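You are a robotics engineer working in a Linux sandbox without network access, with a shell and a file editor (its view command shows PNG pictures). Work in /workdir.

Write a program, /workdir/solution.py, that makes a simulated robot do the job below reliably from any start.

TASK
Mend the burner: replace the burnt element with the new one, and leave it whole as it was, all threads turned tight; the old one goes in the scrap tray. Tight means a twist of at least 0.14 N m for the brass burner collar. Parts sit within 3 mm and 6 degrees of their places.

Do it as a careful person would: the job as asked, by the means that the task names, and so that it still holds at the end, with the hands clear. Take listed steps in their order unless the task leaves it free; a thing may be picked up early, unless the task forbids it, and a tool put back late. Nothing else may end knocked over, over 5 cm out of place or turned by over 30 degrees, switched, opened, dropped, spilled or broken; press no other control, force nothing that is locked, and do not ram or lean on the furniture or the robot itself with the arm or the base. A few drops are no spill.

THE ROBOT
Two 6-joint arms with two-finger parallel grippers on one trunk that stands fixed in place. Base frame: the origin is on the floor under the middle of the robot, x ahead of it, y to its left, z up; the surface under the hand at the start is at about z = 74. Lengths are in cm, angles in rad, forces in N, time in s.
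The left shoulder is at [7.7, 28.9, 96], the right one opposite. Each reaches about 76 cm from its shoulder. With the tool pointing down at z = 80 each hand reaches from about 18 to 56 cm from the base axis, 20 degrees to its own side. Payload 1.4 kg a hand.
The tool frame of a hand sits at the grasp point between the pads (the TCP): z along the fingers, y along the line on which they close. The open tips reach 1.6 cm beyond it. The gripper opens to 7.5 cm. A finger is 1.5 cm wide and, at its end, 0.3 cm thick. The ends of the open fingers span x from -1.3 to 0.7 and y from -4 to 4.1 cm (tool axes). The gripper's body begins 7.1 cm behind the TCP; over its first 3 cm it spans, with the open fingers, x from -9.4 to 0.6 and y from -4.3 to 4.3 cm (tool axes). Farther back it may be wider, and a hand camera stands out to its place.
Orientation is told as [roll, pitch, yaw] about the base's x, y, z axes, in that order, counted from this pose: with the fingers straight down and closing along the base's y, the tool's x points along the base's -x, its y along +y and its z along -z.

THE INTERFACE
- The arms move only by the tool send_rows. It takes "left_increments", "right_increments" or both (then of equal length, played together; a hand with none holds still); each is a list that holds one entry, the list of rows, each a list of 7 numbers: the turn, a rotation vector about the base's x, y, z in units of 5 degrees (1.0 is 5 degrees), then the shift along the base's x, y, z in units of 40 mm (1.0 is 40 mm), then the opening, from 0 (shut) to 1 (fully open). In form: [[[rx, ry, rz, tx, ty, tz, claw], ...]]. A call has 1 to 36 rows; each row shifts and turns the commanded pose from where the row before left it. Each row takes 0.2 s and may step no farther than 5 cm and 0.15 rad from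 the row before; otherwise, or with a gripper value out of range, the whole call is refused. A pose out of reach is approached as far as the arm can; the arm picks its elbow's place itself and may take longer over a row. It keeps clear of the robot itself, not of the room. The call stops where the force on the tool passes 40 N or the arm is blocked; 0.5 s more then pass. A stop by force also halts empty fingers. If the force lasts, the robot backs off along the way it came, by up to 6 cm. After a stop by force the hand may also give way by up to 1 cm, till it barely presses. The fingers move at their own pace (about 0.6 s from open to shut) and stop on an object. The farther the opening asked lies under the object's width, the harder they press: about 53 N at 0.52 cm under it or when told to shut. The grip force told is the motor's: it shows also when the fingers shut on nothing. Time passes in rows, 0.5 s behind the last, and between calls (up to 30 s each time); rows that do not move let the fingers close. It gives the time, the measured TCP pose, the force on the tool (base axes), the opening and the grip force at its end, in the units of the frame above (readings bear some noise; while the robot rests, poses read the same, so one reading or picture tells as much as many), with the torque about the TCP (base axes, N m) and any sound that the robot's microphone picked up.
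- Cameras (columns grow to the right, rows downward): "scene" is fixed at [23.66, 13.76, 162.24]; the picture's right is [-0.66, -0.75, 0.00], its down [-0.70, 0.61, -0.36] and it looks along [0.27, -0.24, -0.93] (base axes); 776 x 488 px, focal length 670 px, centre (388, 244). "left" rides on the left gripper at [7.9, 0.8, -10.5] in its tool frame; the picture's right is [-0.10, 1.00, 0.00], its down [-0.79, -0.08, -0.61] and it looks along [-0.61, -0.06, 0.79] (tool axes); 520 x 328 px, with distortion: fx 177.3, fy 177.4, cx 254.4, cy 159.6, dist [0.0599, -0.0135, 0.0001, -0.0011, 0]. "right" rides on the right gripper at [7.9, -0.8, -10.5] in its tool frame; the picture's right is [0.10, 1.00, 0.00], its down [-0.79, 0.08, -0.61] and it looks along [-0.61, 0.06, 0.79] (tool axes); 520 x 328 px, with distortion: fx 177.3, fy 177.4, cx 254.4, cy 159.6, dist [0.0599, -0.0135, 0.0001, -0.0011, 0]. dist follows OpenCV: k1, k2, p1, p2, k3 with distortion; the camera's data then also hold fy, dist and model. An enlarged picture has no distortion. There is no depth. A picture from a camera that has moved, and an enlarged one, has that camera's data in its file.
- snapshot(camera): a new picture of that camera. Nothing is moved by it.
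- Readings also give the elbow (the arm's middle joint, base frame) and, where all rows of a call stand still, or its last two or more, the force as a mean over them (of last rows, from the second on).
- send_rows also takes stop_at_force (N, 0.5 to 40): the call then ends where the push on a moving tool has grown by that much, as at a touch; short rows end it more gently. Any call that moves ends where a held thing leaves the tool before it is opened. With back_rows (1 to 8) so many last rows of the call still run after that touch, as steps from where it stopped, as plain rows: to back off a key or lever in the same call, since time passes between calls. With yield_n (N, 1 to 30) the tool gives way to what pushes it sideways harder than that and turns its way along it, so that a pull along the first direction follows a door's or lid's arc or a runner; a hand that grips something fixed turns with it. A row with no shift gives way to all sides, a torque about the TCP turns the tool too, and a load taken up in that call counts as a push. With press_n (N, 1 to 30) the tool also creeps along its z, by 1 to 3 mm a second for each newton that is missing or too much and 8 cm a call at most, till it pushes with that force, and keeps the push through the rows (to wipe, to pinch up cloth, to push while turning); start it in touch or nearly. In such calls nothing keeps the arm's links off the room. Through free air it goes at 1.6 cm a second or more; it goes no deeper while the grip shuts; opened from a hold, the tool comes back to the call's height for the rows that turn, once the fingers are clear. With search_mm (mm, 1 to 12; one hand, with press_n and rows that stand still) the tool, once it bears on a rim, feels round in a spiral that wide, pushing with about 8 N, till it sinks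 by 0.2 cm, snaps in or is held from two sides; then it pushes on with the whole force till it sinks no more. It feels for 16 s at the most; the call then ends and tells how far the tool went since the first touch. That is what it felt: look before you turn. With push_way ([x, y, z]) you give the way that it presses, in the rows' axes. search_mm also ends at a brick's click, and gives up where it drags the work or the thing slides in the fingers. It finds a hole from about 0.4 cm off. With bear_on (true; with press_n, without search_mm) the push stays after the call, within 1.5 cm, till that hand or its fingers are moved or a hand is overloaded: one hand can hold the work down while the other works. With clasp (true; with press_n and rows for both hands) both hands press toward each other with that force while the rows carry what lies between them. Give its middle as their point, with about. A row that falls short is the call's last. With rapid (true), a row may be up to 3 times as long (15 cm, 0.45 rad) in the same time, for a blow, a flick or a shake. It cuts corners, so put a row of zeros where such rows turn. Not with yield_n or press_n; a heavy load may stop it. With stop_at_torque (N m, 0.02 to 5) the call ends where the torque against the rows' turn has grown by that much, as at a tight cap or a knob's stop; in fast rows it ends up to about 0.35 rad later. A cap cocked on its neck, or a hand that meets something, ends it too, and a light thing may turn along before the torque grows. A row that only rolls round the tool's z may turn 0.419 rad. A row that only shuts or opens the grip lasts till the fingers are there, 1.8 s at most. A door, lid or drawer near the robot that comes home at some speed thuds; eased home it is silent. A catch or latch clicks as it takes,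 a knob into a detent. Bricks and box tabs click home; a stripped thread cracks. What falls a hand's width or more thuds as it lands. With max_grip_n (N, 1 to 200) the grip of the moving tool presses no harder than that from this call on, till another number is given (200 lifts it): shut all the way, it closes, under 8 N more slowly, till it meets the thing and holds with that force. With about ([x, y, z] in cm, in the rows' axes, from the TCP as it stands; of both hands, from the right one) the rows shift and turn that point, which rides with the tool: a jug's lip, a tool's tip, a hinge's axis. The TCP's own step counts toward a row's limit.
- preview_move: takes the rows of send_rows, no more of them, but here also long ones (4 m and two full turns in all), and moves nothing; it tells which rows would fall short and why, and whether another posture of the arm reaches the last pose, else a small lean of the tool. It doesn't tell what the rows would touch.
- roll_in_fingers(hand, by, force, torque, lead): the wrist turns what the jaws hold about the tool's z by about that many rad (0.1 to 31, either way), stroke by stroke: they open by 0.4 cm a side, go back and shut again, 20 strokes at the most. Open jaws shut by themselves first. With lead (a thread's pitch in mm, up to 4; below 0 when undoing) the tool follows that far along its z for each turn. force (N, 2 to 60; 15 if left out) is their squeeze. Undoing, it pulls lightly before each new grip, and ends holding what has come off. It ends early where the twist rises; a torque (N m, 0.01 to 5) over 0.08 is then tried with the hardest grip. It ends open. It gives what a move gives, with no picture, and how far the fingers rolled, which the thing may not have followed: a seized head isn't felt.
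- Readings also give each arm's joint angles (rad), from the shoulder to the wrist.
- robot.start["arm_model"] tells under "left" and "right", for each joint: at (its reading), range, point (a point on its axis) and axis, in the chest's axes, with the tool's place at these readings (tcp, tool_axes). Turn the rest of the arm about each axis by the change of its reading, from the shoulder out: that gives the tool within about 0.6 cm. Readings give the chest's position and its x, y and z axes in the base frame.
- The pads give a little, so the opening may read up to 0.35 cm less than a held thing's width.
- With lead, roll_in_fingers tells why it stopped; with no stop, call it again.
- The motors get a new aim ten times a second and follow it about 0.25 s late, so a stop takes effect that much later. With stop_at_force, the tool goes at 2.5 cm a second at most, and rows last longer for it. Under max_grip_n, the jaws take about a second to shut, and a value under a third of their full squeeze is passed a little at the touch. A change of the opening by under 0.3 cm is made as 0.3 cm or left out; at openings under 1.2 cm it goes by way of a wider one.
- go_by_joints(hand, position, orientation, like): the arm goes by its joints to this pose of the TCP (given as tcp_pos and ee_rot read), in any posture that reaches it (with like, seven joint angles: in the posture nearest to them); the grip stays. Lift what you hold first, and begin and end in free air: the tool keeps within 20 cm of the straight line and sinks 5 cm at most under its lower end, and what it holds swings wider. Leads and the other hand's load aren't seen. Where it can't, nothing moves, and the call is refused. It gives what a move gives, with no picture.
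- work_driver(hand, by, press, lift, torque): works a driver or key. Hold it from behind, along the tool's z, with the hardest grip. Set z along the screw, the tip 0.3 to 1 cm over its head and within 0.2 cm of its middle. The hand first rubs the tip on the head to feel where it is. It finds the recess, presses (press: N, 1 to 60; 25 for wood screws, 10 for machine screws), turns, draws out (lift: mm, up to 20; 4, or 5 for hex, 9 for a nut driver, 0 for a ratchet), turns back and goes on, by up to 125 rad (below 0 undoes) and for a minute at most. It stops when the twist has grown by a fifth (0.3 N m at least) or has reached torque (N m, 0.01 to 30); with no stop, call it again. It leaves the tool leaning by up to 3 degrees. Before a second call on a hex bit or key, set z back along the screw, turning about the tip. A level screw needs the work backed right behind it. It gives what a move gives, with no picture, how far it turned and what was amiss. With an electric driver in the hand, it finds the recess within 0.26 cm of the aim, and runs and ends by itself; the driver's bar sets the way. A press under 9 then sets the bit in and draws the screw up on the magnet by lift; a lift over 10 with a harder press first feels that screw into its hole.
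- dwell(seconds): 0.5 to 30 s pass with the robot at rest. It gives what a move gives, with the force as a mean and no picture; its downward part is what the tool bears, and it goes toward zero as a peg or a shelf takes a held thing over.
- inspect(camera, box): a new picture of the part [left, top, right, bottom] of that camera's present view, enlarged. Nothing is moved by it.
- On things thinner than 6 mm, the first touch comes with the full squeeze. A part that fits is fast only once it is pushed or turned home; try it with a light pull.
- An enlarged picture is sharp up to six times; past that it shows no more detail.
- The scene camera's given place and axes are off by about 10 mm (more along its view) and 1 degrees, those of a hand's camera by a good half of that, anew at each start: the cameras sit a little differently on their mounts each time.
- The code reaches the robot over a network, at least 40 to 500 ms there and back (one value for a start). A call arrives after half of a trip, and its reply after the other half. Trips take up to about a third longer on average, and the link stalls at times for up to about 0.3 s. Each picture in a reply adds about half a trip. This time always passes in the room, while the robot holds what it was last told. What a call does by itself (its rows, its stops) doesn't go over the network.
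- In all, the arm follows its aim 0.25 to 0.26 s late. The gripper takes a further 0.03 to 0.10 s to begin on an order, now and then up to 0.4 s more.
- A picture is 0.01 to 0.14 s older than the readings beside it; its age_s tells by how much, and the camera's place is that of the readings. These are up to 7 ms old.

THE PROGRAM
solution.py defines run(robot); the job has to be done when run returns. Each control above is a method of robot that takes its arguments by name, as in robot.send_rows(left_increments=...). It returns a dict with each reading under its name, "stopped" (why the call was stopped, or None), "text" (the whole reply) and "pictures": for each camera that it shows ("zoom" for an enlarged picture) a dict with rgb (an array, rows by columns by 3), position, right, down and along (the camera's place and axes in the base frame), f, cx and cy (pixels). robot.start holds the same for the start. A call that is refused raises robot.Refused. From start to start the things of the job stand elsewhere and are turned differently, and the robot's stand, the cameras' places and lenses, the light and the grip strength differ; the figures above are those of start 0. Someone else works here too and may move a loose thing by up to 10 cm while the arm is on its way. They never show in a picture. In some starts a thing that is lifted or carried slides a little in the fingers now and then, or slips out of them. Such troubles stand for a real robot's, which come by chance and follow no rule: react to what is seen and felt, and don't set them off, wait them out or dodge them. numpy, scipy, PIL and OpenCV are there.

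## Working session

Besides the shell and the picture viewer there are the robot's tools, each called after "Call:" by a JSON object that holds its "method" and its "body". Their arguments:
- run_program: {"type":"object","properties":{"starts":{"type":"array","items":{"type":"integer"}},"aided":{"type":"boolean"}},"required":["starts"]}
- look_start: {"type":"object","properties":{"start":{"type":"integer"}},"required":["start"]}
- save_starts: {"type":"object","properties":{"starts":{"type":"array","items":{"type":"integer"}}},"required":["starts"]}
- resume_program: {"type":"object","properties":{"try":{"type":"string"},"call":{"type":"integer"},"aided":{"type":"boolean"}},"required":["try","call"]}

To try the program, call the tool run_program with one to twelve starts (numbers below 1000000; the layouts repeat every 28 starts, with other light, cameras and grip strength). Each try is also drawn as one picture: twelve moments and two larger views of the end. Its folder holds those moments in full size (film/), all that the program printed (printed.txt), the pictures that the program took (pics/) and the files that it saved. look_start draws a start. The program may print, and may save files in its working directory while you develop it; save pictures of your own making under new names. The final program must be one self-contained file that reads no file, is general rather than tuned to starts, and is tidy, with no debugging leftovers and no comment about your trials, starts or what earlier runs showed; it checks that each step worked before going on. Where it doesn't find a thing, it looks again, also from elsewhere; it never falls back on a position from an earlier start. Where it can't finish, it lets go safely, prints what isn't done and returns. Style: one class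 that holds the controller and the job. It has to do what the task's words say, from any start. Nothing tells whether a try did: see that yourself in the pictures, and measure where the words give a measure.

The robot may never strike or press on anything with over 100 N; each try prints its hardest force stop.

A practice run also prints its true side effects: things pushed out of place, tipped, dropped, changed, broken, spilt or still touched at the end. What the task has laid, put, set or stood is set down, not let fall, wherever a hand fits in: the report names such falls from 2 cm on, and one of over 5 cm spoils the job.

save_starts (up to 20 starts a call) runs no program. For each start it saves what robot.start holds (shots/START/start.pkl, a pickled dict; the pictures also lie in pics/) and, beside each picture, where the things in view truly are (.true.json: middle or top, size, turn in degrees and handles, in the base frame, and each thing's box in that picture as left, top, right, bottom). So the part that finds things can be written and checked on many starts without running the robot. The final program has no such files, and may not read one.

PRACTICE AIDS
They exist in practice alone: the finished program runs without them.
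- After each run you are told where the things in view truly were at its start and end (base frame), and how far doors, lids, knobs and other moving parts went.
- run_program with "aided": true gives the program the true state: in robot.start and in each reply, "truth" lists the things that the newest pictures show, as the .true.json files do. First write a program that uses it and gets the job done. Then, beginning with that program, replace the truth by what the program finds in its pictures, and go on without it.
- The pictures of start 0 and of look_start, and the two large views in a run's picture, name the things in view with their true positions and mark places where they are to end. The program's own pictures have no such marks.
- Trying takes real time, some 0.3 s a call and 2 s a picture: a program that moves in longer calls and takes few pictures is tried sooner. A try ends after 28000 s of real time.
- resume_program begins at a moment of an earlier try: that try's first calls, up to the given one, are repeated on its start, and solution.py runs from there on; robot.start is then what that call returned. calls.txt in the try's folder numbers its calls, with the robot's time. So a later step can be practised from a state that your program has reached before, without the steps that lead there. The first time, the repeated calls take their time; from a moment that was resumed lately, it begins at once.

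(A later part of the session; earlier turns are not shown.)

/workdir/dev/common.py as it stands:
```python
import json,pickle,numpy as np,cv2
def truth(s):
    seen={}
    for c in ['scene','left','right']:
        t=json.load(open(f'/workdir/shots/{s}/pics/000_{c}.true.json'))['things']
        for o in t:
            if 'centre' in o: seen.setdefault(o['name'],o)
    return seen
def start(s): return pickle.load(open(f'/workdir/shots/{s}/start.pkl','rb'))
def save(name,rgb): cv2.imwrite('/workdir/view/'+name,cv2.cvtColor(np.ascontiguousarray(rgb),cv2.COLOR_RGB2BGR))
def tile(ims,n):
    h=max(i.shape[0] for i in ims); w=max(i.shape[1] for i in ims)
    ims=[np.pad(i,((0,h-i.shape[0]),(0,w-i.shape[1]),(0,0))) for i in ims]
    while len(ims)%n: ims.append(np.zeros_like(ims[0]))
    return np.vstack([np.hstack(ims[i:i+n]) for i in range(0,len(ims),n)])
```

```bash
cd /workdir/dev; python3 -c "
from common import *
for s in range(28):
    t=truth(s); d=start(s)['pictures']
    f=lambda n:('%5.1f %5.1f %4.1f %4d|'%(*t[n]['centre'],t[n]['yaw'])) if n in t else ' '*21+'|'
    print('%2d'%s,*[f(n) for n in ['incense burner','new element','scrap tray','spares block','leaflet']],np.round(d['scene']['position']))
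save('a.png',tile([cv2.resize(start(s)['pictures']['scene']['rgb'],None,fx=.66,fy=.66,interpolation=cv2.INTER_AREA) for s in range(1,13)],3))
save('b.png',cv2.resize(start(0)['pictures']['scene']['rgb'][0:310,180:540],None,fx=4,fy=4,interpolation=cv2.INTER_CUBIC))
"
```

```text
 0  49.1  -8.4 77.1 -122|  40.7 -18.6 75.2   61|  60.3   7.6 75.1 -135|  28.8 -23.9 74.8 -135|  68.6 -19.6 87.3 -126| [ 24.  14. 162.]
 1  47.4  -7.9 77.1 -116|  50.8 -38.4 75.2  -29|  37.3   8.0 75.1  -90|  37.3 -36.5 74.8  -90|  68.3 -11.8 87.3  -92| [ 14. -78. 136.]
 2  42.6 -12.0 77.1  -82|  54.0 -21.4 75.2 -139|  42.3  13.0 75.1  -90|  42.3 -31.5 74.8  -90|                      | [ 16.  62. 131.]
 3  41.1 -12.4 77.1 -110|  31.1 -42.3 75.2 -106|  37.3   8.0 75.1  -90|  37.3 -36.5 74.8  -90|  60.7 -27.6 87.3  -88| [  2. -75. 140.]
 4  44.6 -11.1 77.1  -87|  59.0 -17.9 75.2   89|  47.3   8.0 75.1  -90|  47.3 -36.5 74.8  -90|                      | [ 33.  51. 144.]
 5  38.5 -13.1 77.1  -51|  41.0 -31.5 75.2  -28|  32.3   8.0 75.1  -90|  32.3 -36.5 74.8  -90|  60.7 -11.9 87.3  -90| [-57. 169. 126.]
 6  39.7  -9.8 77.1  -57|  36.1 -47.5 75.2   24|  42.3   8.0 75.1  -90|  42.3 -36.5 74.8  -90|  70.7 -14.6 87.3 -108| [  0. 117. 169.]
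 7  46.5 -10.7 77.1  -92|  39.4 -28.3 75.2 -129|  52.3   8.0 75.1  -90|  52.3 -36.5 74.8  -90|                      | [ -51. -115.  172.]
 8  47.6  -9.1 77.1  -83|  65.1 -28.7 75.2 -127|  41.9  10.8 75.1  -45|                      |                      | [ 66. -79. 135.]
 9  46.4   6.3 77.1 -167|  49.4  -7.7 75.2 -139|  60.4  -4.8 75.1  -55|  35.9 -16.8 74.8 -135|                      | [ 51.  73. 183.]
10  49.5 -18.4 77.1  -42|  52.4 -55.5 75.2  -17|  52.3   3.0 75.1  -90|  52.3 -41.5 74.8  -90|  70.2 -24.4 87.3  -88| [  2. -13. 204.]
11  46.7 -17.2 77.1 -125|  29.8 -17.1 75.2 -133|  37.3   8.0 75.1  -90|  37.3 -36.5 74.8  -90|  66.3 -14.1 87.3  -90| [ 18.  44. 150.]
12  50.5 -12.2 77.1  -79|  60.1 -30.9 75.2 -164|  52.3  13.0 75.1  -90|  52.3 -31.5 74.8  -90|                      | [ 28.  42. 152.]
13  40.3 -14.7 77.1 -128|  46.2 -31.2 75.2   68|  37.3   8.0 75.1  -90|  37.3 -36.5 74.8  -90|  63.2 -16.4 87.3  -93| [ -5. -60. 138.]
14  46.6  -6.4 77.1 -115|  35.6 -14.4 75.2  114|  60.3   7.6 75.1 -135|  28.8 -23.9 74.8 -135|  59.4 -24.7 87.3 -130| [ 56.  93. 154.]
15  45.9 -13.0 77.1  -39|  58.8 -46.7 75.2   -8|  47.3   8.0 75.1  -90|  47.3 -36.5 74.8  -90|  69.6 -12.6 87.3  -99| [ 22.  61. 117.]
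16  29.9 -14.4 77.1  -15|  52.2 -29.6 75.2  171|  45.7  -8.5 75.1  100|  37.3 -31.5 74.8  -90|                      | [ -1. -96. 164.]
17  53.6 -20.0 77.1 -149|  34.4 -40.2 75.2   25|  47.3   8.0 75.1  -90|  47.3 -36.5 74.8  -90|                      | [ -5. -83. 171.]
18  49.8   7.8 77.1  -84|  33.3   4.6 75.2  -74|  47.3  23.0 75.1  -90|  47.3 -21.5 74.8  -90|                      | [ 35.  72. 132.]
19  41.7 -20.4 77.1 -109|  29.0 -46.5 75.2  115|  37.3   8.0 75.1  -90|  37.3 -36.5 74.8  -90|  62.3 -18.5 87.3  -85| [  8.  55. 115.]
20  37.1  10.4 77.1  -66|  57.1  17.9 75.2   33|  44.3  27.9 75.1 -176|  55.7   4.1 74.8  -45|  61.6  43.2 87.3  -47| [ -7.  24. 200.]
21  45.4  -8.3 77.1  -10|  60.2  -4.2 75.2   75|  34.9  10.8 75.1  -45|  66.3 -20.6 74.8  -45|                      | [ 56. -82. 183.]
22  47.3 -13.1 77.1  -88|  42.9 -24.0 75.2  -78|  47.3   8.0 75.1  -90|  47.3 -36.5 74.8  -90|  70.6 -12.4 87.3  -77| [ 26. -72. 133.]
23  39.2 -15.5 77.1  -31|  37.1 -27.5 75.2   69|  42.3   8.0 75.1  -90|  42.3 -36.5 74.8  -90|  63.4 -13.8 87.3 -104| [ 36.  51. 136.]
24  33.1 -15.2 77.1  -90|  45.9 -40.2 75.2   99|  34.6  -0.4 75.1  103|  37.3 -31.5 74.8  -90|  57.5  -2.1 87.3  -77| [ -23. -108.  137.]
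25  45.5 -10.2 77.1  -53|  37.7 -49.1 75.2  -48|  47.3   8.0 75.1  -90|  47.3 -36.5 74.8  -90|  71.3 -24.3 87.3  -87| [ 11. -20. 169.]
26  48.5 -14.1 77.1  -41|  60.2 -34.2 75.2 -106|  52.3  13.0 75.1  -90|  52.3 -31.5 74.8  -90|                      | [ 19. -91. 173.]
27  39.3  -8.7 77.1  -67|  51.4 -18.3 75.2 -170|  42.3   8.0 75.1  -90|  42.3 -36.5 74.8  -90|                      | [ 24. -74. 131.]
```

View /workdir/view/a.png

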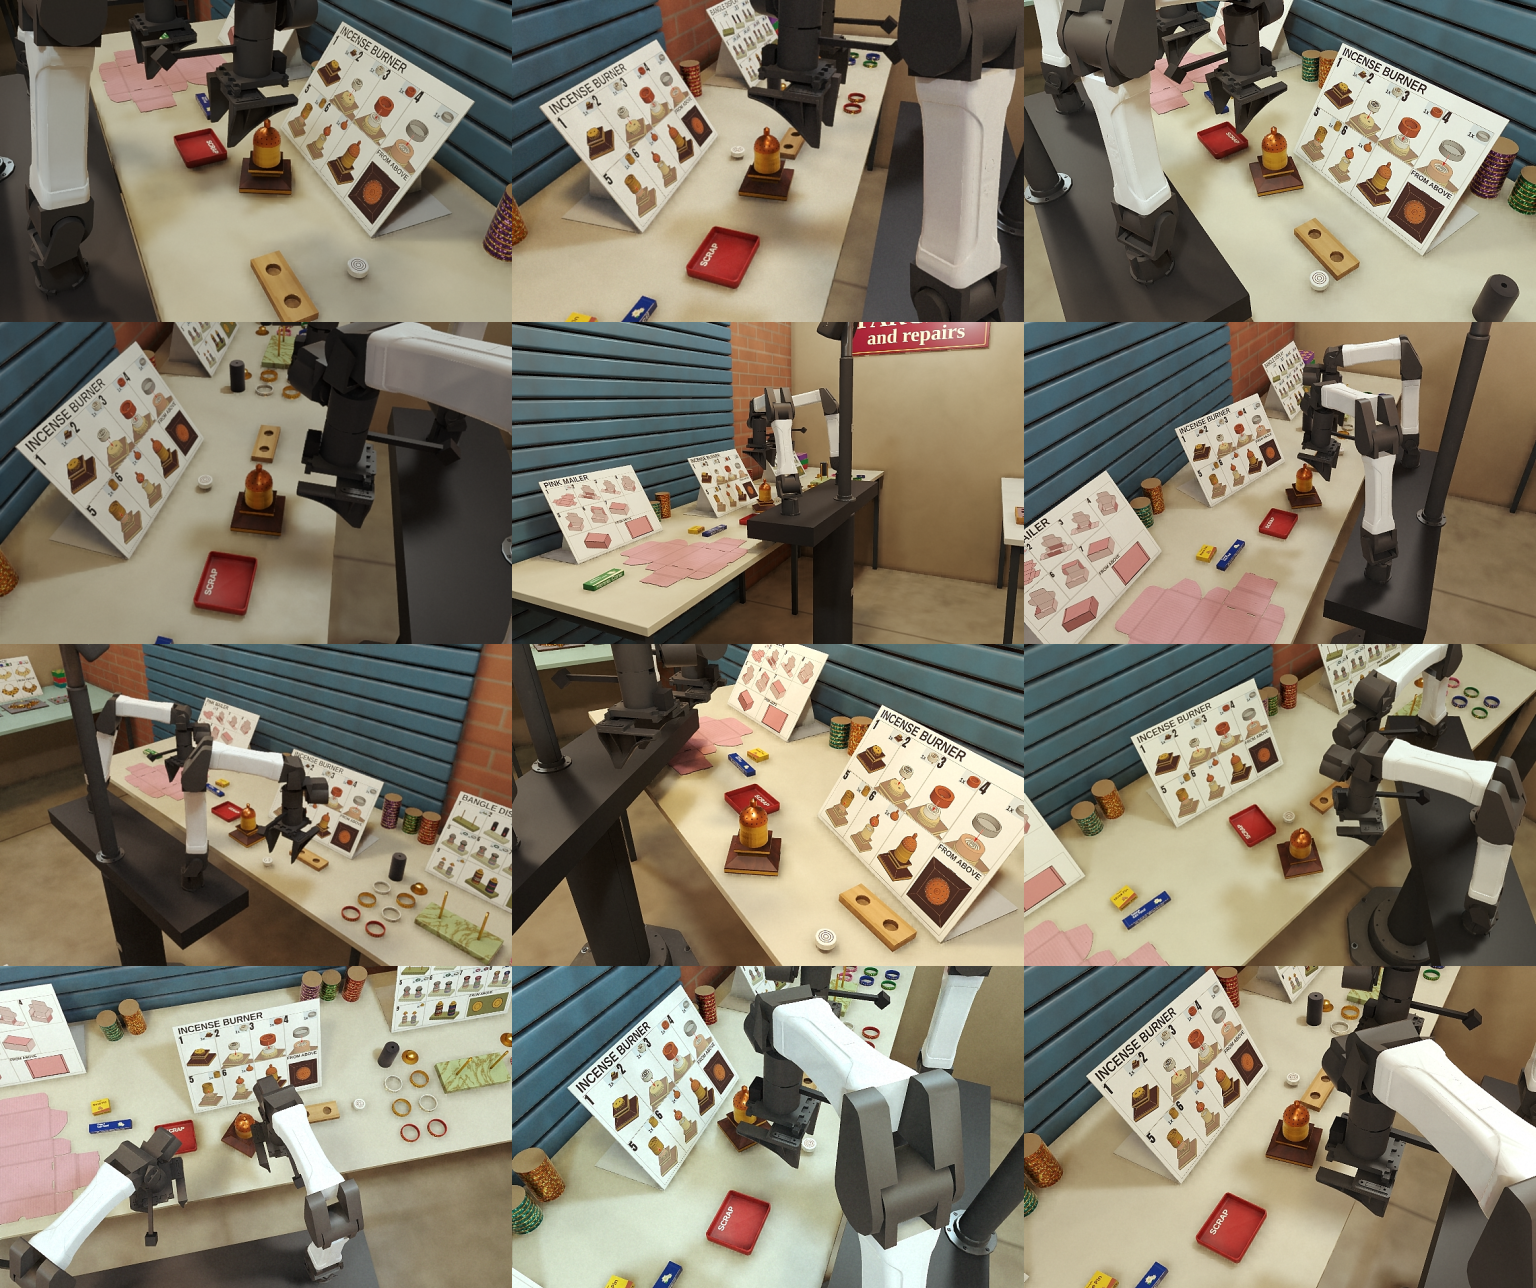

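View /workdir/view/b.png

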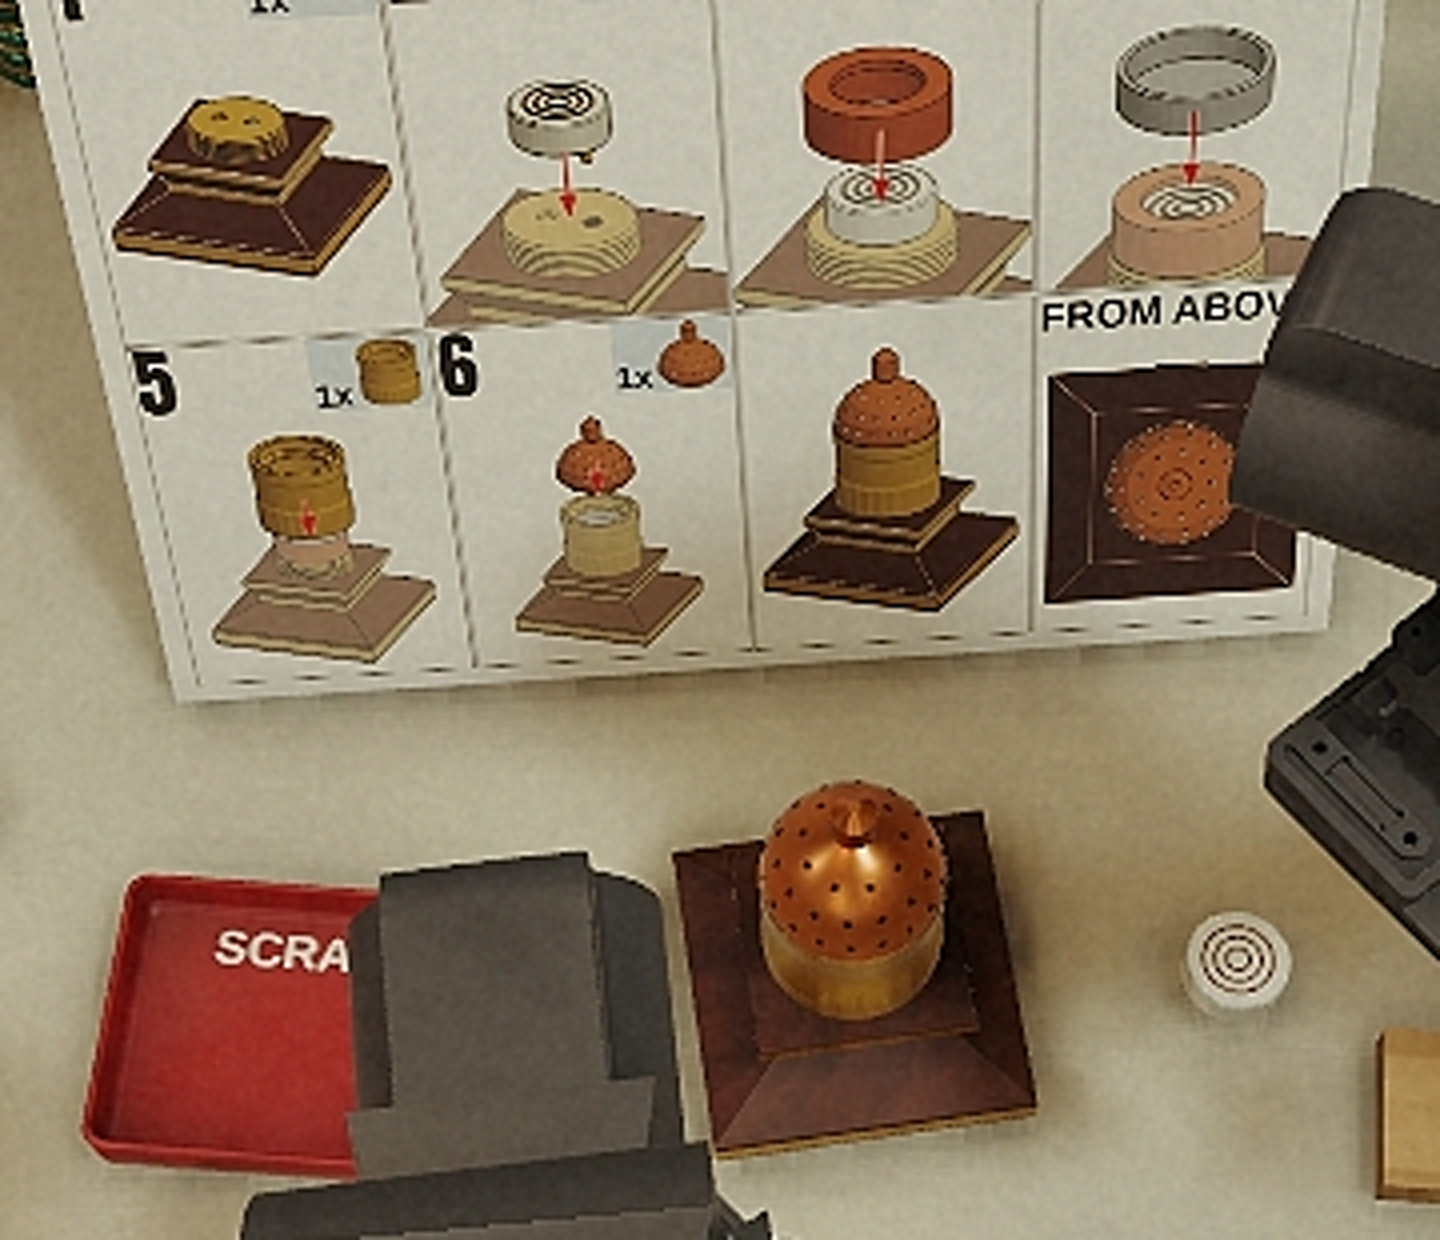

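```bash
cd /workdir; cat > solution.py <<'E'
import numpy as np, cv2
def run(robot):
    s=robot.start
    print([k for k in s])
    print(s.get('truth'))
    print([m for m in dir(robot) if not m.startswith('_')])
    for i,b in enumerate([[430,60,590,210],[560,90,740,260],[400,170,560,310],[425,405,470,445],[330,180,430,310],[400,320,520,430]]):
        r=robot.inspect(camera='scene',box=b)
        print({k:(v.shape if k=='rgb' else v) for k,v in r['pictures']['zoom'].items()})
    print(r['text']); print(list(r))
E
```

```text
(no output)
```

Call:
{"method": "run_program", "body": {"starts": [3], "aided": true}}

```text
start 3: the program ran to its end; ended at 4 s after 6 calls; force stops 0; side effects: none; picture: runs/003_start3/film.png
truly, at the start (base frame, cm): incense burner middle [41.1, -12.4, 77.1], turned -110.0 degrees; new element middle [31.1, -42.3, 75.2], turned -106.0 degrees; pierced copper dome middle [41.1, -12.4, 86.5], turned -110.0 degrees; brass burner collar middle [41.1, -12.4, 81.7], turned -110.0 degrees; scrap tray top [37.3, 8.0, 74.4], turned -90.0 degrees; scrap tray middle [37.3, 8.0, 75.1], turned -90.0 degrees; spares block middle [37.3, -36.5, 74.8], turned -90.0 degrees; leaflet middle [60.7, -27.6, 87.3], turned -88.0 degrees; kohl pencil box middle [45.3, 27.5, 74.8], turned -93.0 degrees; pink mailer right inner wall middle [33.1, 35.1, 74.1], turned to 0.0 degrees (shut 90.0, open 0.0); pink mailer right wall top middle [33.1, 38.5, 74.1], turned to 0.0 degrees (shut 90.0, open 0.0); nose pin box middle [52.5, 30.0, 74.9], turned -86.0 degrees
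truly, at the end (base frame, cm): incense burner middle [41.1, -12.4, 77.1], turned -110.0 degrees; new element middle [31.1, -42.3, 75.2], turned -106.0 degrees; pierced copper dome middle [41.1, -12.4, 86.5], turned -110.0 degrees; brass burner collar middle [41.1, -12.4, 81.7], turned -110.0 degrees; scrap tray top [37.3, 8.0, 74.4], turned -90.0 degrees; scrap tray middle [37.3, 8.0, 75.1], turned -90.0 degrees; spares block middle [37.3, -36.5, 74.8], turned -90.0 degrees; leaflet middle [60.7, -27.6, 87.3], turned -88.0 degrees; kohl pencil box middle [45.3, 27.5, 74.8], turned -93.0 degrees; pink mailer right inner wall middle [33.1, 35.1, 74.1], turned to 0.0 degrees (shut 90.0, open 0.0); pink mailer right wall top middle [33.1, 38.5, 74.1], turned to 0.0 degrees (shut 90.0, open 0.0); nose pin box middle [52.5, 30.0, 74.9], turned -86.0 degrees
truly, parts that move: pink mailer right inner wall turns from 90 (shut) to 0 (open) degrees: 0 at the start, 0 to 0 on the way, 0 at the end; pink mailer right wall top turns from 90 (shut) to 0 (open) degrees: 0 at the start, 0 to 0 on the way, 0 at the end
me': 'leaflet', 'centre': [60.7, -27.6, 87.3], 'size': [42.0, 19.3, 26.5], 'yaw': -88.0, 'tilt': 0, 'foot_top_z': [74.0, 100.5]}, {'name': 'kohl pencil box', 'centre': [45.3, 27.5, 74.8], 'size': [13.0, 2.8, 1.6], 'yaw': -93.0, 'tilt': 0, 'foot_top_z': [74.0, 75.6]}, {'name': 'pink mailer right inner wall', 'centre': [33.1, 35.1, 74.1], 'handles': [[33.1, 32.8, 74.1]], 'moves': 'turns', 'axis': [-1.0, 0.0, 0.0], 'pivot': [33.1, 38.2, 74.1], 'now': 0.0, 'shut_open': [90.0, 0.0]}, {'name': 'pink mailer right wall top', 'centre': [33.1, 38.5, 74.1], 'moves': 'turns', 'axis': [-1.0, 0.0, 0.0], 'pivot': [33.1, 38.9, 74.1], 'now': 0.0, 'shut_open': [90.0, 0.0]}, {'name':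 'nose pin box', 'centre': [52.5, 30.0, 74.9], 'size': [5.5, 4.5, 1.8], 'yaw': -86.0, 'tilt': 0, 'foot_top_z': [74.0, 75.8]}]
['Refused', 'start']
{'position': array([  2.19, -74.55, 139.79]), 'right': array([ 0.825 , -0.5651,  0.    ]), 'down': array([-0.3582, -0.523 , -0.7734]), 'along': array([ 0.437 ,  0.6381, -0.6339]), 'f': 1985.6, 'cx': -8.9, 'cy': 598.6, 'age_s': 0.078, 'rgb': (488, 776, 3)}
{'position': array([  2.19, -74.55, 139.79]), 'right': array([ 0.825 , -0.5651,  0.    ]), 'down': array([-0.3582, -0.523 , -0.7734]), 'along': array([ 0.437 ,  0.6381, -0.6339]), 'f': 1752.0, 'cx': -337.8, 'cy': 442.1, 'age_s': 0.103, 'rgb': (488, 776, 3)}
{'position': array([  2.19, -74.55, 139.79]), 'right': array([ 0.825 , -0.5651,  0.    ]), 'down': array([-0.3582, -0.523 , -0.7734]), 'along': array([ 0.437 ,  0.6381, -0.6339]), 'f': 2127.4, 'cx': 67.3, 'cy': 257.9, 'age_s': 0.062, 'rgb': (488, 776, 3)}
{'position': array([  2.19, -74.55, 139.79]), 'right': array([ 0.825 , -0.5651,  0.    ]), 'down': array([-0.3582, -0.523 , -0.7734]), 'along': array([ 0.437 ,  0.6381, -0.6339]), 'f': 7445.9, 'cx': -337.9, 'cy': -1964.2, 'age_s': 0.088, 'rgb': (488, 776, 3)}
{'position': array([  2.19, -74.55, 139.79]), 'right': array([ 0.825 , -0.5651,  0.    ]), 'down': array([-0.3582, -0.523 , -0.7734]), 'along': array([ 0.437 ,  0.6381, -0.6339]), 'f': 2291.0, 'cx': 418.0, 'cy': 240.2, 'age_s': 0.047, 'rgb': (488, 776, 3)}
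{'position': array([  2.19, -74.55, 139.79]), 'right': array([ 0.825 , -0.5651,  0.    ]), 'down': array([-0.3582, -0.523 , -0.7734]), 'along': array([ 0.437 ,  0.6381, -0.6339]), 'f': 2707.6, 'cx': 68.6, 'cy': -337.2, 'age_s': 0.073, 'rgb': (488, 776, 3)}
4.44 times; it has an f, cx and cy of its own
['stopped', 'text', '4.44 times; it has an f, cx and cy of its own', 'truth', 'pictures']
```

```bash
cd /workdir; ls -R runs/003_start3 | head -50; cat runs/003_start3/calls.txt; cd dev; python3 -c "
from common import *
import glob
f=sorted(glob.glob('../runs/003_start3/pics/*zoom*.png'))
print(f)
save('a.png',tile([cv2.imread(x)[:,:,::-1] for x in f],2))
"
```

```text
runs/003_start3:
calls.txt
film
film.png
pics
printed.txt
solution.py

runs/003_start3/film:
00_0s.png
01_0s.png
02_0s.png
03_0s.png
04_0s.png
05_0s.png
06_4s.png
07_4s.png
08_4s.png
09_4s.png
10_4s.png
11_4s.png

runs/003_start3/pics:
000_left.json
000_left.png
000_right.json
000_right.png
000_scene.json
000_scene.png
001_zoom.json
001_zoom.png
002_zoom.json
002_zoom.png
003_zoom.json
003_zoom.png
004_zoom.json
004_zoom.png
005_zoom.json
005_zoom.png
006_zoom.json
006_zoom.png
1 0.3 s inspect
2 0.9 s inspect
3 1.6 s inspect
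4 2.3 s inspect
5 3.0 s inspect
6 3.7 s inspect
['../runs/003_start3/pics/001_zoom.png', '../runs/003_start3/pics/002_zoom.png', '../runs/003_start3/pics/003_zoom.png', '../runs/003_start3/pics/004_zoom.png', '../runs/003_start3/pics/005_zoom.png', '../runs/003_start3/pics/006_zoom.png']
```

View /workdir/view/a.png

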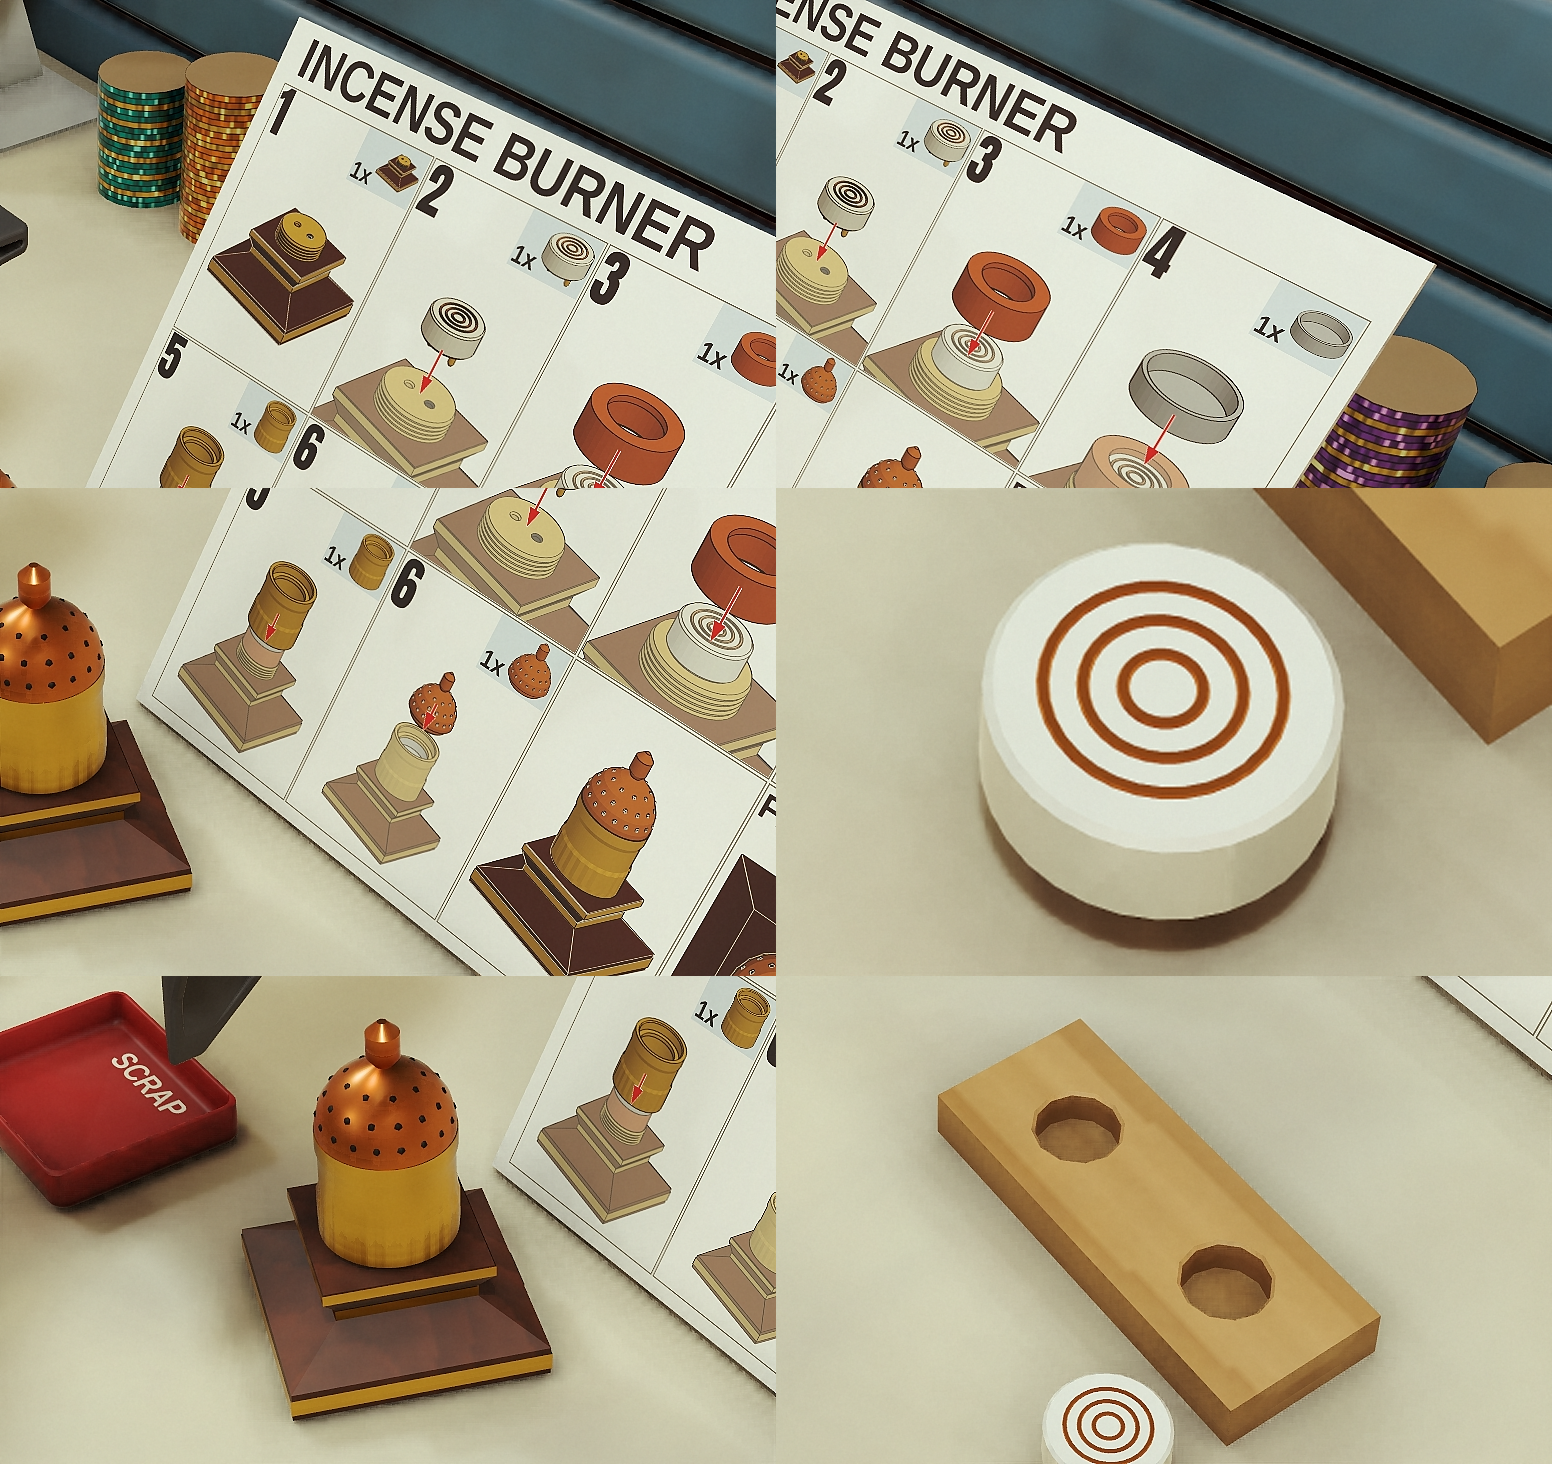

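```bash
cd /workdir; cat > solution.py <<'E'
import numpy as np, cv2, pickle
def run(robot):
    s=robot.start
    def sr(rows,**k):
        r=robot.send_rows(right_increments=[rows],**k)
        print(r['clock'],r['right_tcp_pos'],r['right_ee_rot'],r['right_ft_force'],r['right_moment'],r['right_opening'],r['right_joint angles'],r['stopped'],list(r['pictures']))
        return r
    r=sr([[0,0,0,0,0,0,1]]); print(r['text']); print(list(r))
    sr([[0,0,0,0,0,0,1]])
    sr([[0,0,0,0.5,0.2,0,1]]*5)
    sr([[0,0,0,0,0,0,1]])
    sr([[0,0,0,0,0,0,1]])
    print('x steps')
    for i in range(6): sr([[0,0,0,0.025,0,0,1]])
    for i in range(10): sr([[0,0,0,-0.025,0,0,1]])
    print('y steps')
    for i in range(4): sr([[0,0,0,0,0.05,0,1]])
    for i in range(6): sr([[0,0,0,0,-0.05,0,1]])
    print('z steps')
    for i in range(4): sr([[0,0,0,0,0,-0.05,1]])
    for i in range(6): sr([[0,0,0,0,0,0.05,1]])
    r=robot.snapshot(camera='right'); print(r['text'],list(r))
    sr([[0,0,0,0,0,0,0.5]])
    robot.snapshot(camera='right')
    sr([[0,0,0,0,0,0,0.0]])
    robot.snapshot(camera='right')
    r=robot.inspect(camera='right',box=[180,110,340,210]);print({k:(v.shape if k=='rgb' else v) for k,v in r['pictures']['zoom'].items()})
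    r=robot.preview_move(right_increments=[[[0,0,0,10,0,0,1]]]); print(r)
E
```

```text
(no output)
```

Call:
{"method": "run_program", "body": {"starts": [3]}}

```text
start 3: the program ran to its end; ended at 57 s after 48 calls; force stops 0; side effects: none; picture: runs/004_start3/film.png
truly, at the start (base frame, cm): incense burner middle [41.1, -12.4, 77.1], turned -110.0 degrees; new element middle [31.1, -42.3, 75.2], turned -106.0 degrees; pierced copper dome middle [41.1, -12.4, 86.5], turned -110.0 degrees; brass burner collar middle [41.1, -12.4, 81.7], turned -110.0 degrees; scrap tray top [37.3, 8.0, 74.4], turned -90.0 degrees; scrap tray middle [37.3, 8.0, 75.1], turned -90.0 degrees; spares block middle [37.3, -36.5, 74.8], turned -90.0 degrees; leaflet middle [60.7, -27.6, 87.3], turned -88.0 degrees; kohl pencil box middle [45.3, 27.5, 74.8], turned -93.0 degrees; pink mailer right inner wall middle [33.1, 35.1, 74.1], turned to 0.0 degrees (shut 90.0, open 0.0); pink mailer right wall top middle [33.1, 38.5, 74.1], turned to 0.0 degrees (shut 90.0, open 0.0); nose pin box middle [52.5, 30.0, 74.9], turned -86.0 degrees
truly, at the end (base frame, cm): incense burner middle [41.1, -12.4, 77.1], turned -110.0 degrees; new element middle [31.1, -42.3, 75.2], turned -106.0 degrees; pierced copper dome middle [41.1, -12.4, 86.5], turned -110.0 degrees; brass burner collar middle [41.1, -12.4, 81.7], turned -110.0 degrees; scrap tray top [37.3, 8.0, 74.4], turned -90.0 degrees; scrap tray middle [37.3, 8.0, 75.1], turned -90.0 degrees; leaflet middle [60.7, -27.6, 87.3], turned -88.0 degrees; spares block middle [37.3, -36.5, 74.8], turned -90.0 degrees; kohl pencil box middle [45.3, 27.5, 74.8], turned -93.0 degrees; pink mailer right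 inner wall middle [33.1, 35.1, 74.1], turned to 0.0 degrees (shut 90.0, open 0.0); pink mailer right wall top middle [33.1, 38.5, 74.1], turned to 0.0 degrees (shut 90.0, open 0.0); nose pin box middle [52.5, 30.0, 74.9], turned -86.0 degrees
truly, parts that move: pink mailer right inner wall turns from 90 (shut) to 0 (open) degrees: 0 at the start, 0 to 0 on the way, 0 at the end; pink mailer right wall top turns from 90 (shut) to 0 (open) degrees: 0 at the start, 0 to 0 on the way, 0 at the end
, 1.569, 0.431] None []
z steps
39.1 [38.24, -13.31, 98.89] [-0.002, 0.007, -0.003] [1.1, 0.7, -0.1] [0.03, 0.0, -0.04] 7.51 [0.426, 0.539, 0.0, 1.101, 1.508, 1.569, 0.429] None []
40.3 [38.3, -13.26, 98.8] [0.0, 0.005, -0.004] [1.7, 0.7, 1.6] [-0.05, 0.06, 0.01] 7.51 [0.426, 0.539, 0.0, 1.105, 1.501, 1.569, 0.429] None []
41.6 [38.27, -13.34, 98.52] [-0.002, 0.007, -0.004] [1.1, 1.6, 0.9] [-0.03, 0.03, -0.02] 7.51 [0.426, 0.538, 0.0, 1.119, 1.492, 1.569, 0.428] None []
42.8 [38.29, -13.31, 98.32] [-0.002, 0.007, -0.004] [0.4, 0.3, 1.2] [-0.03, 0.02, -0.02] 7.51 [0.426, 0.538, 0.0, 1.127, 1.484, 1.569, 0.428] None []
44.0 [38.33, -13.31, 98.48] [0.0, 0.005, -0.004] [-1.9, 0.2, -2.3] [0.0, -0.01, 0.02] 7.51 [0.426, 0.539, 0.0, 1.119, 1.489, 1.569, 0.428] None []
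45.2 [38.31, -13.29, 98.68] [0.0, 0.005, -0.002] [-0.2, 0.7, -1.1] [-0.01, -0.01, -0.07] 7.51 [0.426, 0.539, 0.0, 1.112, 1.496, 1.569, 0.428] None []
46.4 [38.27, -13.36, 98.89] [0.0, 0.005, -0.002] [-1.4, -1.2, -1.3] [0.01, 0.01, -0.01] 7.51 [0.426, 0.539, 0.0, 1.103, 1.506, 1.569, 0.428] None []
47.6 [38.36, -13.34, 99.15] [0.002, 0.002, -0.002] [-1.4, -0.3, -0.8] [0.03, 0.0, -0.02] 7.51 [0.424, 0.539, 0.0, 1.091, 1.511, 1.569, 0.426] None []
48.9 [38.24, -13.29, 99.29] [0.0, 0.003, 0.0] [-5.2, -2.9, -1.9] [0.02, -0.04, 0.06] 7.51 [0.428, 0.539, 0.0, 1.086, 1.52, 1.569, 0.428] None []
50.1 [38.35, -13.36, 99.66] [0.002, 0.0, -0.002] [-2.4, -0.8, 0.0] [0.02, 0.0, -0.03] 7.51 [0.424, 0.541, 0.0, 1.066, 1.532, 1.569, 0.426] None []
taken ['stopped', 'text', 'taken', 'pictures']
52.2 [38.29, -13.36, 99.49] [0.002, 0.002, -0.002] [1.5, 0.4, -0.4] [0.03, -0.03, -0.05] 3.81 [0.424, 0.539, 0.0, 1.077, 1.525, 1.569, 0.426] None []
54.4 [38.24, -13.36, 99.53] [0.0, 0.003, -0.002] [-1.4, -0.5, -0.7] [0.02, 0.04, 0.01] 0.0 [0.426, 0.539, 0.0, 1.075, 1.529, 1.569, 0.426] None []
{'position': array([ 30.45, -14.11, 109.99]), 'right': array([-9.640e-02,  9.954e-01, -2.000e-04]), 'down': array([0.7894, 0.0766, 0.6092]), 'along': array([ 0.6063,  0.0587, -0.7931]), 'f': 582.8, 'cx': 241.6, 'cy': 162.3, 'age_s': 0.04, 'rgb': (327, 520, 3)}
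{'stopped': None, 'text': 'right hand would fall short: row 1 (row 1: joint 4 at its end (1 is at the shoulder); short by 39.6 cm and 0.0 rad; no clear posture reaches the last pose from here)', 'right hand would fall short': 'row 1 (row 1: joint 4 at its end (1 is at the shoulder); short by 39.6 cm and 0.0 rad; no clear posture reaches the last pose from here)', 'pictures': {}}
```

```bash
cd /workdir; cut -c1-400 runs/004_start3/printed.txt | head -56; cd dev; python3 -c "
from common import *
import glob
f=sorted(glob.glob('../runs/004_start3/pics/*.png'))[3:]
print(f)
save('a.png',tile([cv2.imread(x)[:,:,::-1] for x in f],2))
"
```

```text
1.0 [28.75, -16.99, 99.2] [0.002, 0.002, 0.0] [0.2, 0.0, -0.2] [-0.03, 0.01, 0.03] 7.51 [0.445, 0.112, 0.0, 1.662, 1.372, 1.569, 0.447] None []
clock: 1.0
left_tcp_pos: [26.24, 7.55, 102.59]
left_ee_rot: [0.0, -0.005, -0.001]
left_ft_force: [-0.2, 0.2, 0.4]
left_mean force: [0.13, 0.28, 0.24]
left_moment: [-0.03, 0.0, -0.02]
left_opening: 7.51
left_grip_force: 0.0
left_joint angles: [0.742, 0.251, 0.0, 1.356, 1.531, 1.574, 0.738]
left_elbow: [12.29, 24.21, 121.61]
right_tcp_pos: [28.75, -16.99, 99.2]
right_ee_rot: [0.002, 0.002, 0.0]
right_ft_force: [0.2, 0.0, -0.2]
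right_mean force: [0.07, 0.31, 0.15]
right_moment: [-0.03, 0.01, 0.03]
right_opening: 7.51
right_grip_force: 0.2
right_joint angles: [0.445, 0.112, 0.0, 1.662, 1.372, 1.569, 0.447]
right_elbow: [10.39, -27.9, 122.19]
right joints allow a turn about the tool's z of: [1.571, -2.618]
chest position: [0.01, 0.01, 96.0]
chest axes: [[1.0, 0.0, 0.0], [0.0, 1.0, 0.0], [0.0, 0.0, 1.0]]
['stopped', 'text', 'clock', 'left_tcp_pos', 'left_ee_rot', 'left_ft_force', 'left_mean force', 'left_moment', 'left_opening', 'left_grip_force', 'left_joint angles', 'left_elbow', 'right_tcp_pos', 'right_ee_rot', 'right_ft_force', 'right_mean force', 'right_moment', 'right_opening', 'right_grip_force', 'right_joint angles', 'right_elbow', "right joints allow a turn about the tool's z of", 'chest 
2.1 [28.75, -16.99, 99.2] [0.002, 0.002, 0.0] [-0.6, -0.8, -0.1] [0.0, -0.01, 0.02] 7.51 [0.445, 0.112, 0.0, 1.662, 1.372, 1.569, 0.447] None []
4.1 [38.68, -12.97, 99.26] [0.002, 0.0, -0.002] [-8.2, -2.7, -4.3] [0.05, -0.1, -0.05] 7.51 [0.429, 0.562, 0.0, 1.051, 1.529, 1.569, 0.433] None []
5.3 [38.73, -12.92, 99.31] [0.003, -0.002, -0.002] [-2.1, 0.0, -0.5] [0.03, -0.02, 0.02] 7.51 [0.429, 0.562, 0.0, 1.049, 1.527, 1.569, 0.433] None []
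6.6 [38.73, -12.92, 99.31] [0.003, -0.002, -0.002] [-2.3, -0.1, -1.3] [0.01, 0.03, -0.01] 7.51 [0.429, 0.562, 0.0, 1.049, 1.527, 1.569, 0.433] None []
x steps
7.8 [38.74, -12.92, 99.28] [0.001, 0.0, -0.002] [-5.4, -2.8, -3.7] [-0.03, -0.02, -0.03] 7.51 [0.431, 0.565, 0.0, 1.045, 1.531, 1.569, 0.433] None []
9.0 [38.89, -12.97, 99.27] [0.001, 0.0, -0.002] [-3.2, -0.4, -1.3] [0.01, -0.03, 0.0] 7.51 [0.428, 0.569, 0.0, 1.038, 1.531, 1.569, 0.429] None []
10.3 [38.89, -12.96, 99.28] [0.001, 0.0, -0.002] [-3.0, -0.5, -0.8] [0.02, 0.0, -0.02] 7.51 [0.428, 0.569, 0.0, 1.038, 1.531, 1.569, 0.431] None []
11.5 [39.01, -12.92, 99.24] [0.003, -0.002, -0.002] [-1.6, 0.2, -0.7] [0.0, -0.01, 0.0] 7.51 [0.428, 0.576, 0.0, 1.031, 1.532, 1.569, 0.429] None []
12.7 [39.11, -12.86, 99.23] [0.003, -0.002, -0.002] [-2.7, -0.6, -1.0] [0.0, 0.01, 0.03] 7.51 [0.428, 0.581, 0.0, 1.023, 1.536, 1.569, 0.429] None []
13.9 [39.2, -12.89, 99.18] [0.003, -0.003, -0.002] [5.0, 1.8, 3.7] [-0.01, 0.04, 0.04] 7.51 [0.426, 0.583, 0.0, 1.021, 1.534, 1.569, 0.428] None []
15.1 [39.19, -12.89, 99.16] [0.003, -0.002, -0.002] [0.4, 0.8, -0.5] [-0.01, 0.04, -0.02] 7.51 [0.426, 0.583, 0.0, 1.021, 1.534, 1.569, 0.428] None []
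16.3 [39.12, -12.95, 99.02] [0.002, 0.002, -0.002] [0.5, 0.6, 0.5] [0.03, 0.0, -0.02] 7.51 [0.426, 0.583, 0.0, 1.03, 1.532, 1.569, 0.428] None []
17.5 [39.1, -12.95, 99.03] [0.002, 0.002, -0.002] [2.1, 0.3, 0.4] [-0.03, 0.01, -0.02] 7.51 [0.426, 0.581, 0.0, 1.03, 1.532, 1.569, 0.428] None []
18.7 [38.91, -12.96, 98.98] [0.0, 0.005, 0.0] [-2.0, -0.6, -1.1] [0.01, -0.01, 0.01] 7.51 [0.428, 0.576, 0.0, 1.042, 1.529, 1.569, 0.428] None []
19.9 [38.88, -13.0, 99.03] [0.0, 0.004, -0.002] [1.8, 1.9, 1.2] [-0.02, -0.01, -0.03] 7.51 [0.426, 0.571, 0.0, 1.047, 1.527, 1.569, 0.428] None []
21.2 [38.74, -12.94, 99.05] [0.0, 0.005, 0.002] [-3.8, -1.8, -3.0] [0.02, -0.05, 0.05] 7.51 [0.429, 0.569, 0.0, 1.049, 1.527, 1.569, 0.429] None []
22.4 [38.68, -13.03, 99.05] [0.0, 0.007, 0.0] [1.3, 0.0, 0.3] [0.05, 0.04, 0.01] 7.51 [0.428, 0.565, 0.0, 1.056, 1.525, 1.569, 0.428] None []
23.6 [38.55, -13.08, 99.02] [0.0, 0.007, -0.002] [7.0, 3.4, 3.2] [0.0, 0.04, -0.04] 7.51 [0.429, 0.56, 0.0, 1.066, 1.522, 1.569, 0.429] None []
24.8 [38.4, -13.0, 99.03] [-0.002, 0.009, 0.0] [1.8, 1.5, 0.8] [0.0, 0.04, 0.05] 7.51 [0.431, 0.557, 0.0, 1.072, 1.522, 1.569, 0.431] None []
26.0 [38.4, -13.01, 99.03] [-0.002, 0.009, 0.0] [1.6, 0.5, 0.9] [-0.01, -0.01, -0.03] 7.51 [0.431, 0.557, 0.0, 1.072, 1.522, 1.569, 0.431] None []
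y steps
27.1 [38.29, -12.81, 98.94] [-0.002, 0.011, 0.0] [-4.8, -3.4, -2.9] [0.01, -0.05, 0.05] 7.51 [0.438, 0.557, 0.0, 1.075, 1.52, 1.569, 0.438] None []
28.3 [38.33, -12.7, 99.02] [0.0, 0.007, 0.0] [0.0, -1.3, -1.3] [0.0, 0.0, 0.0] 7.51 [0.44, 0.557, 0.0, 1.072, 1.52, 1.569, 0.44] None []
29.5 [38.32, -12.47, 99.19] [0.002, 0.001, 0.0] [-2.2, -0.9, -1.1] [0.01, 0.0, 0.02] 7.51 [0.445, 0.557, 0.0, 1.061, 1.524, 1.569, 0.443] None []
30.7 [38.34, -12.25, 99.18] [0.002, 0.001, 0.002] [-3.0, -1.4, -1.8] [0.0, 0.0, 0.04] 7.51 [0.45, 0.562, 0.0, 1.054, 1.525, 1.569, 0.449] None []
31.9 [38.39, -12.38, 99.19] [0.002, 0.001, -0.002] [5.2, 3.1, 2.2] [0.01, 0.01, 0.0] 7.51 [0.447, 0.56, 0.0, 1.056, 1.525, 1.569, 0.447] None []
33.1 [38.31, -12.43, 99.09] [0.0, 0.007, -0.001] [1.7, 0.7, 1.4] [-0.02, 0.03, -0.02] 7.51 [0.445, 0.562, 0.0, 1.061, 1.525, 1.569, 0.447] None []
34.3 [38.32, -12.64, 99.05] [-0.002, 0.009, -0.001] [1.6, 0.9, 0.7] [0.0, 0.04, -0.01] 7.51 [0.44, 0.56, 0.0, 1.065, 1.525, 1.569, 0.443] None []
35.5 [38.35, -12.82, 99.06] [-0.002, 0.009, -0.001] [2.4, 1.3, 0.1] [-0.03, 0.02, -0.03] 7.51 [0.436, 0.559, 0.0, 1.066, 1.525, 1.569, 0.438] None []
36.7 [38.33, -13.09, 99.06] [-0.002, 0.007, -0.003] [5.1, 3.4, 2.1] [-0.02, 0.06, -0.01] 7.51 [0.429, 0.55, 0.0, 1.08, 1.518, 1.569, 0.433] None []
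37.9 [38.26, -13.23, 99.09] [-0.002, 0.007, -0.003] [1.6, 1.5, 1.6] [-0.01, 0.04, -0.02] 7.51 [0.428, 0.545, 0.0, 1.087, 1.518, 1.569, 0.431] None []
['../runs/004_start3/pics/050_right.png', '../runs/004_start3/pics/052_right.png', '../runs/004_start3/pics/055_right.png', '../runs/004_start3/pics/056_zoom.png']
```

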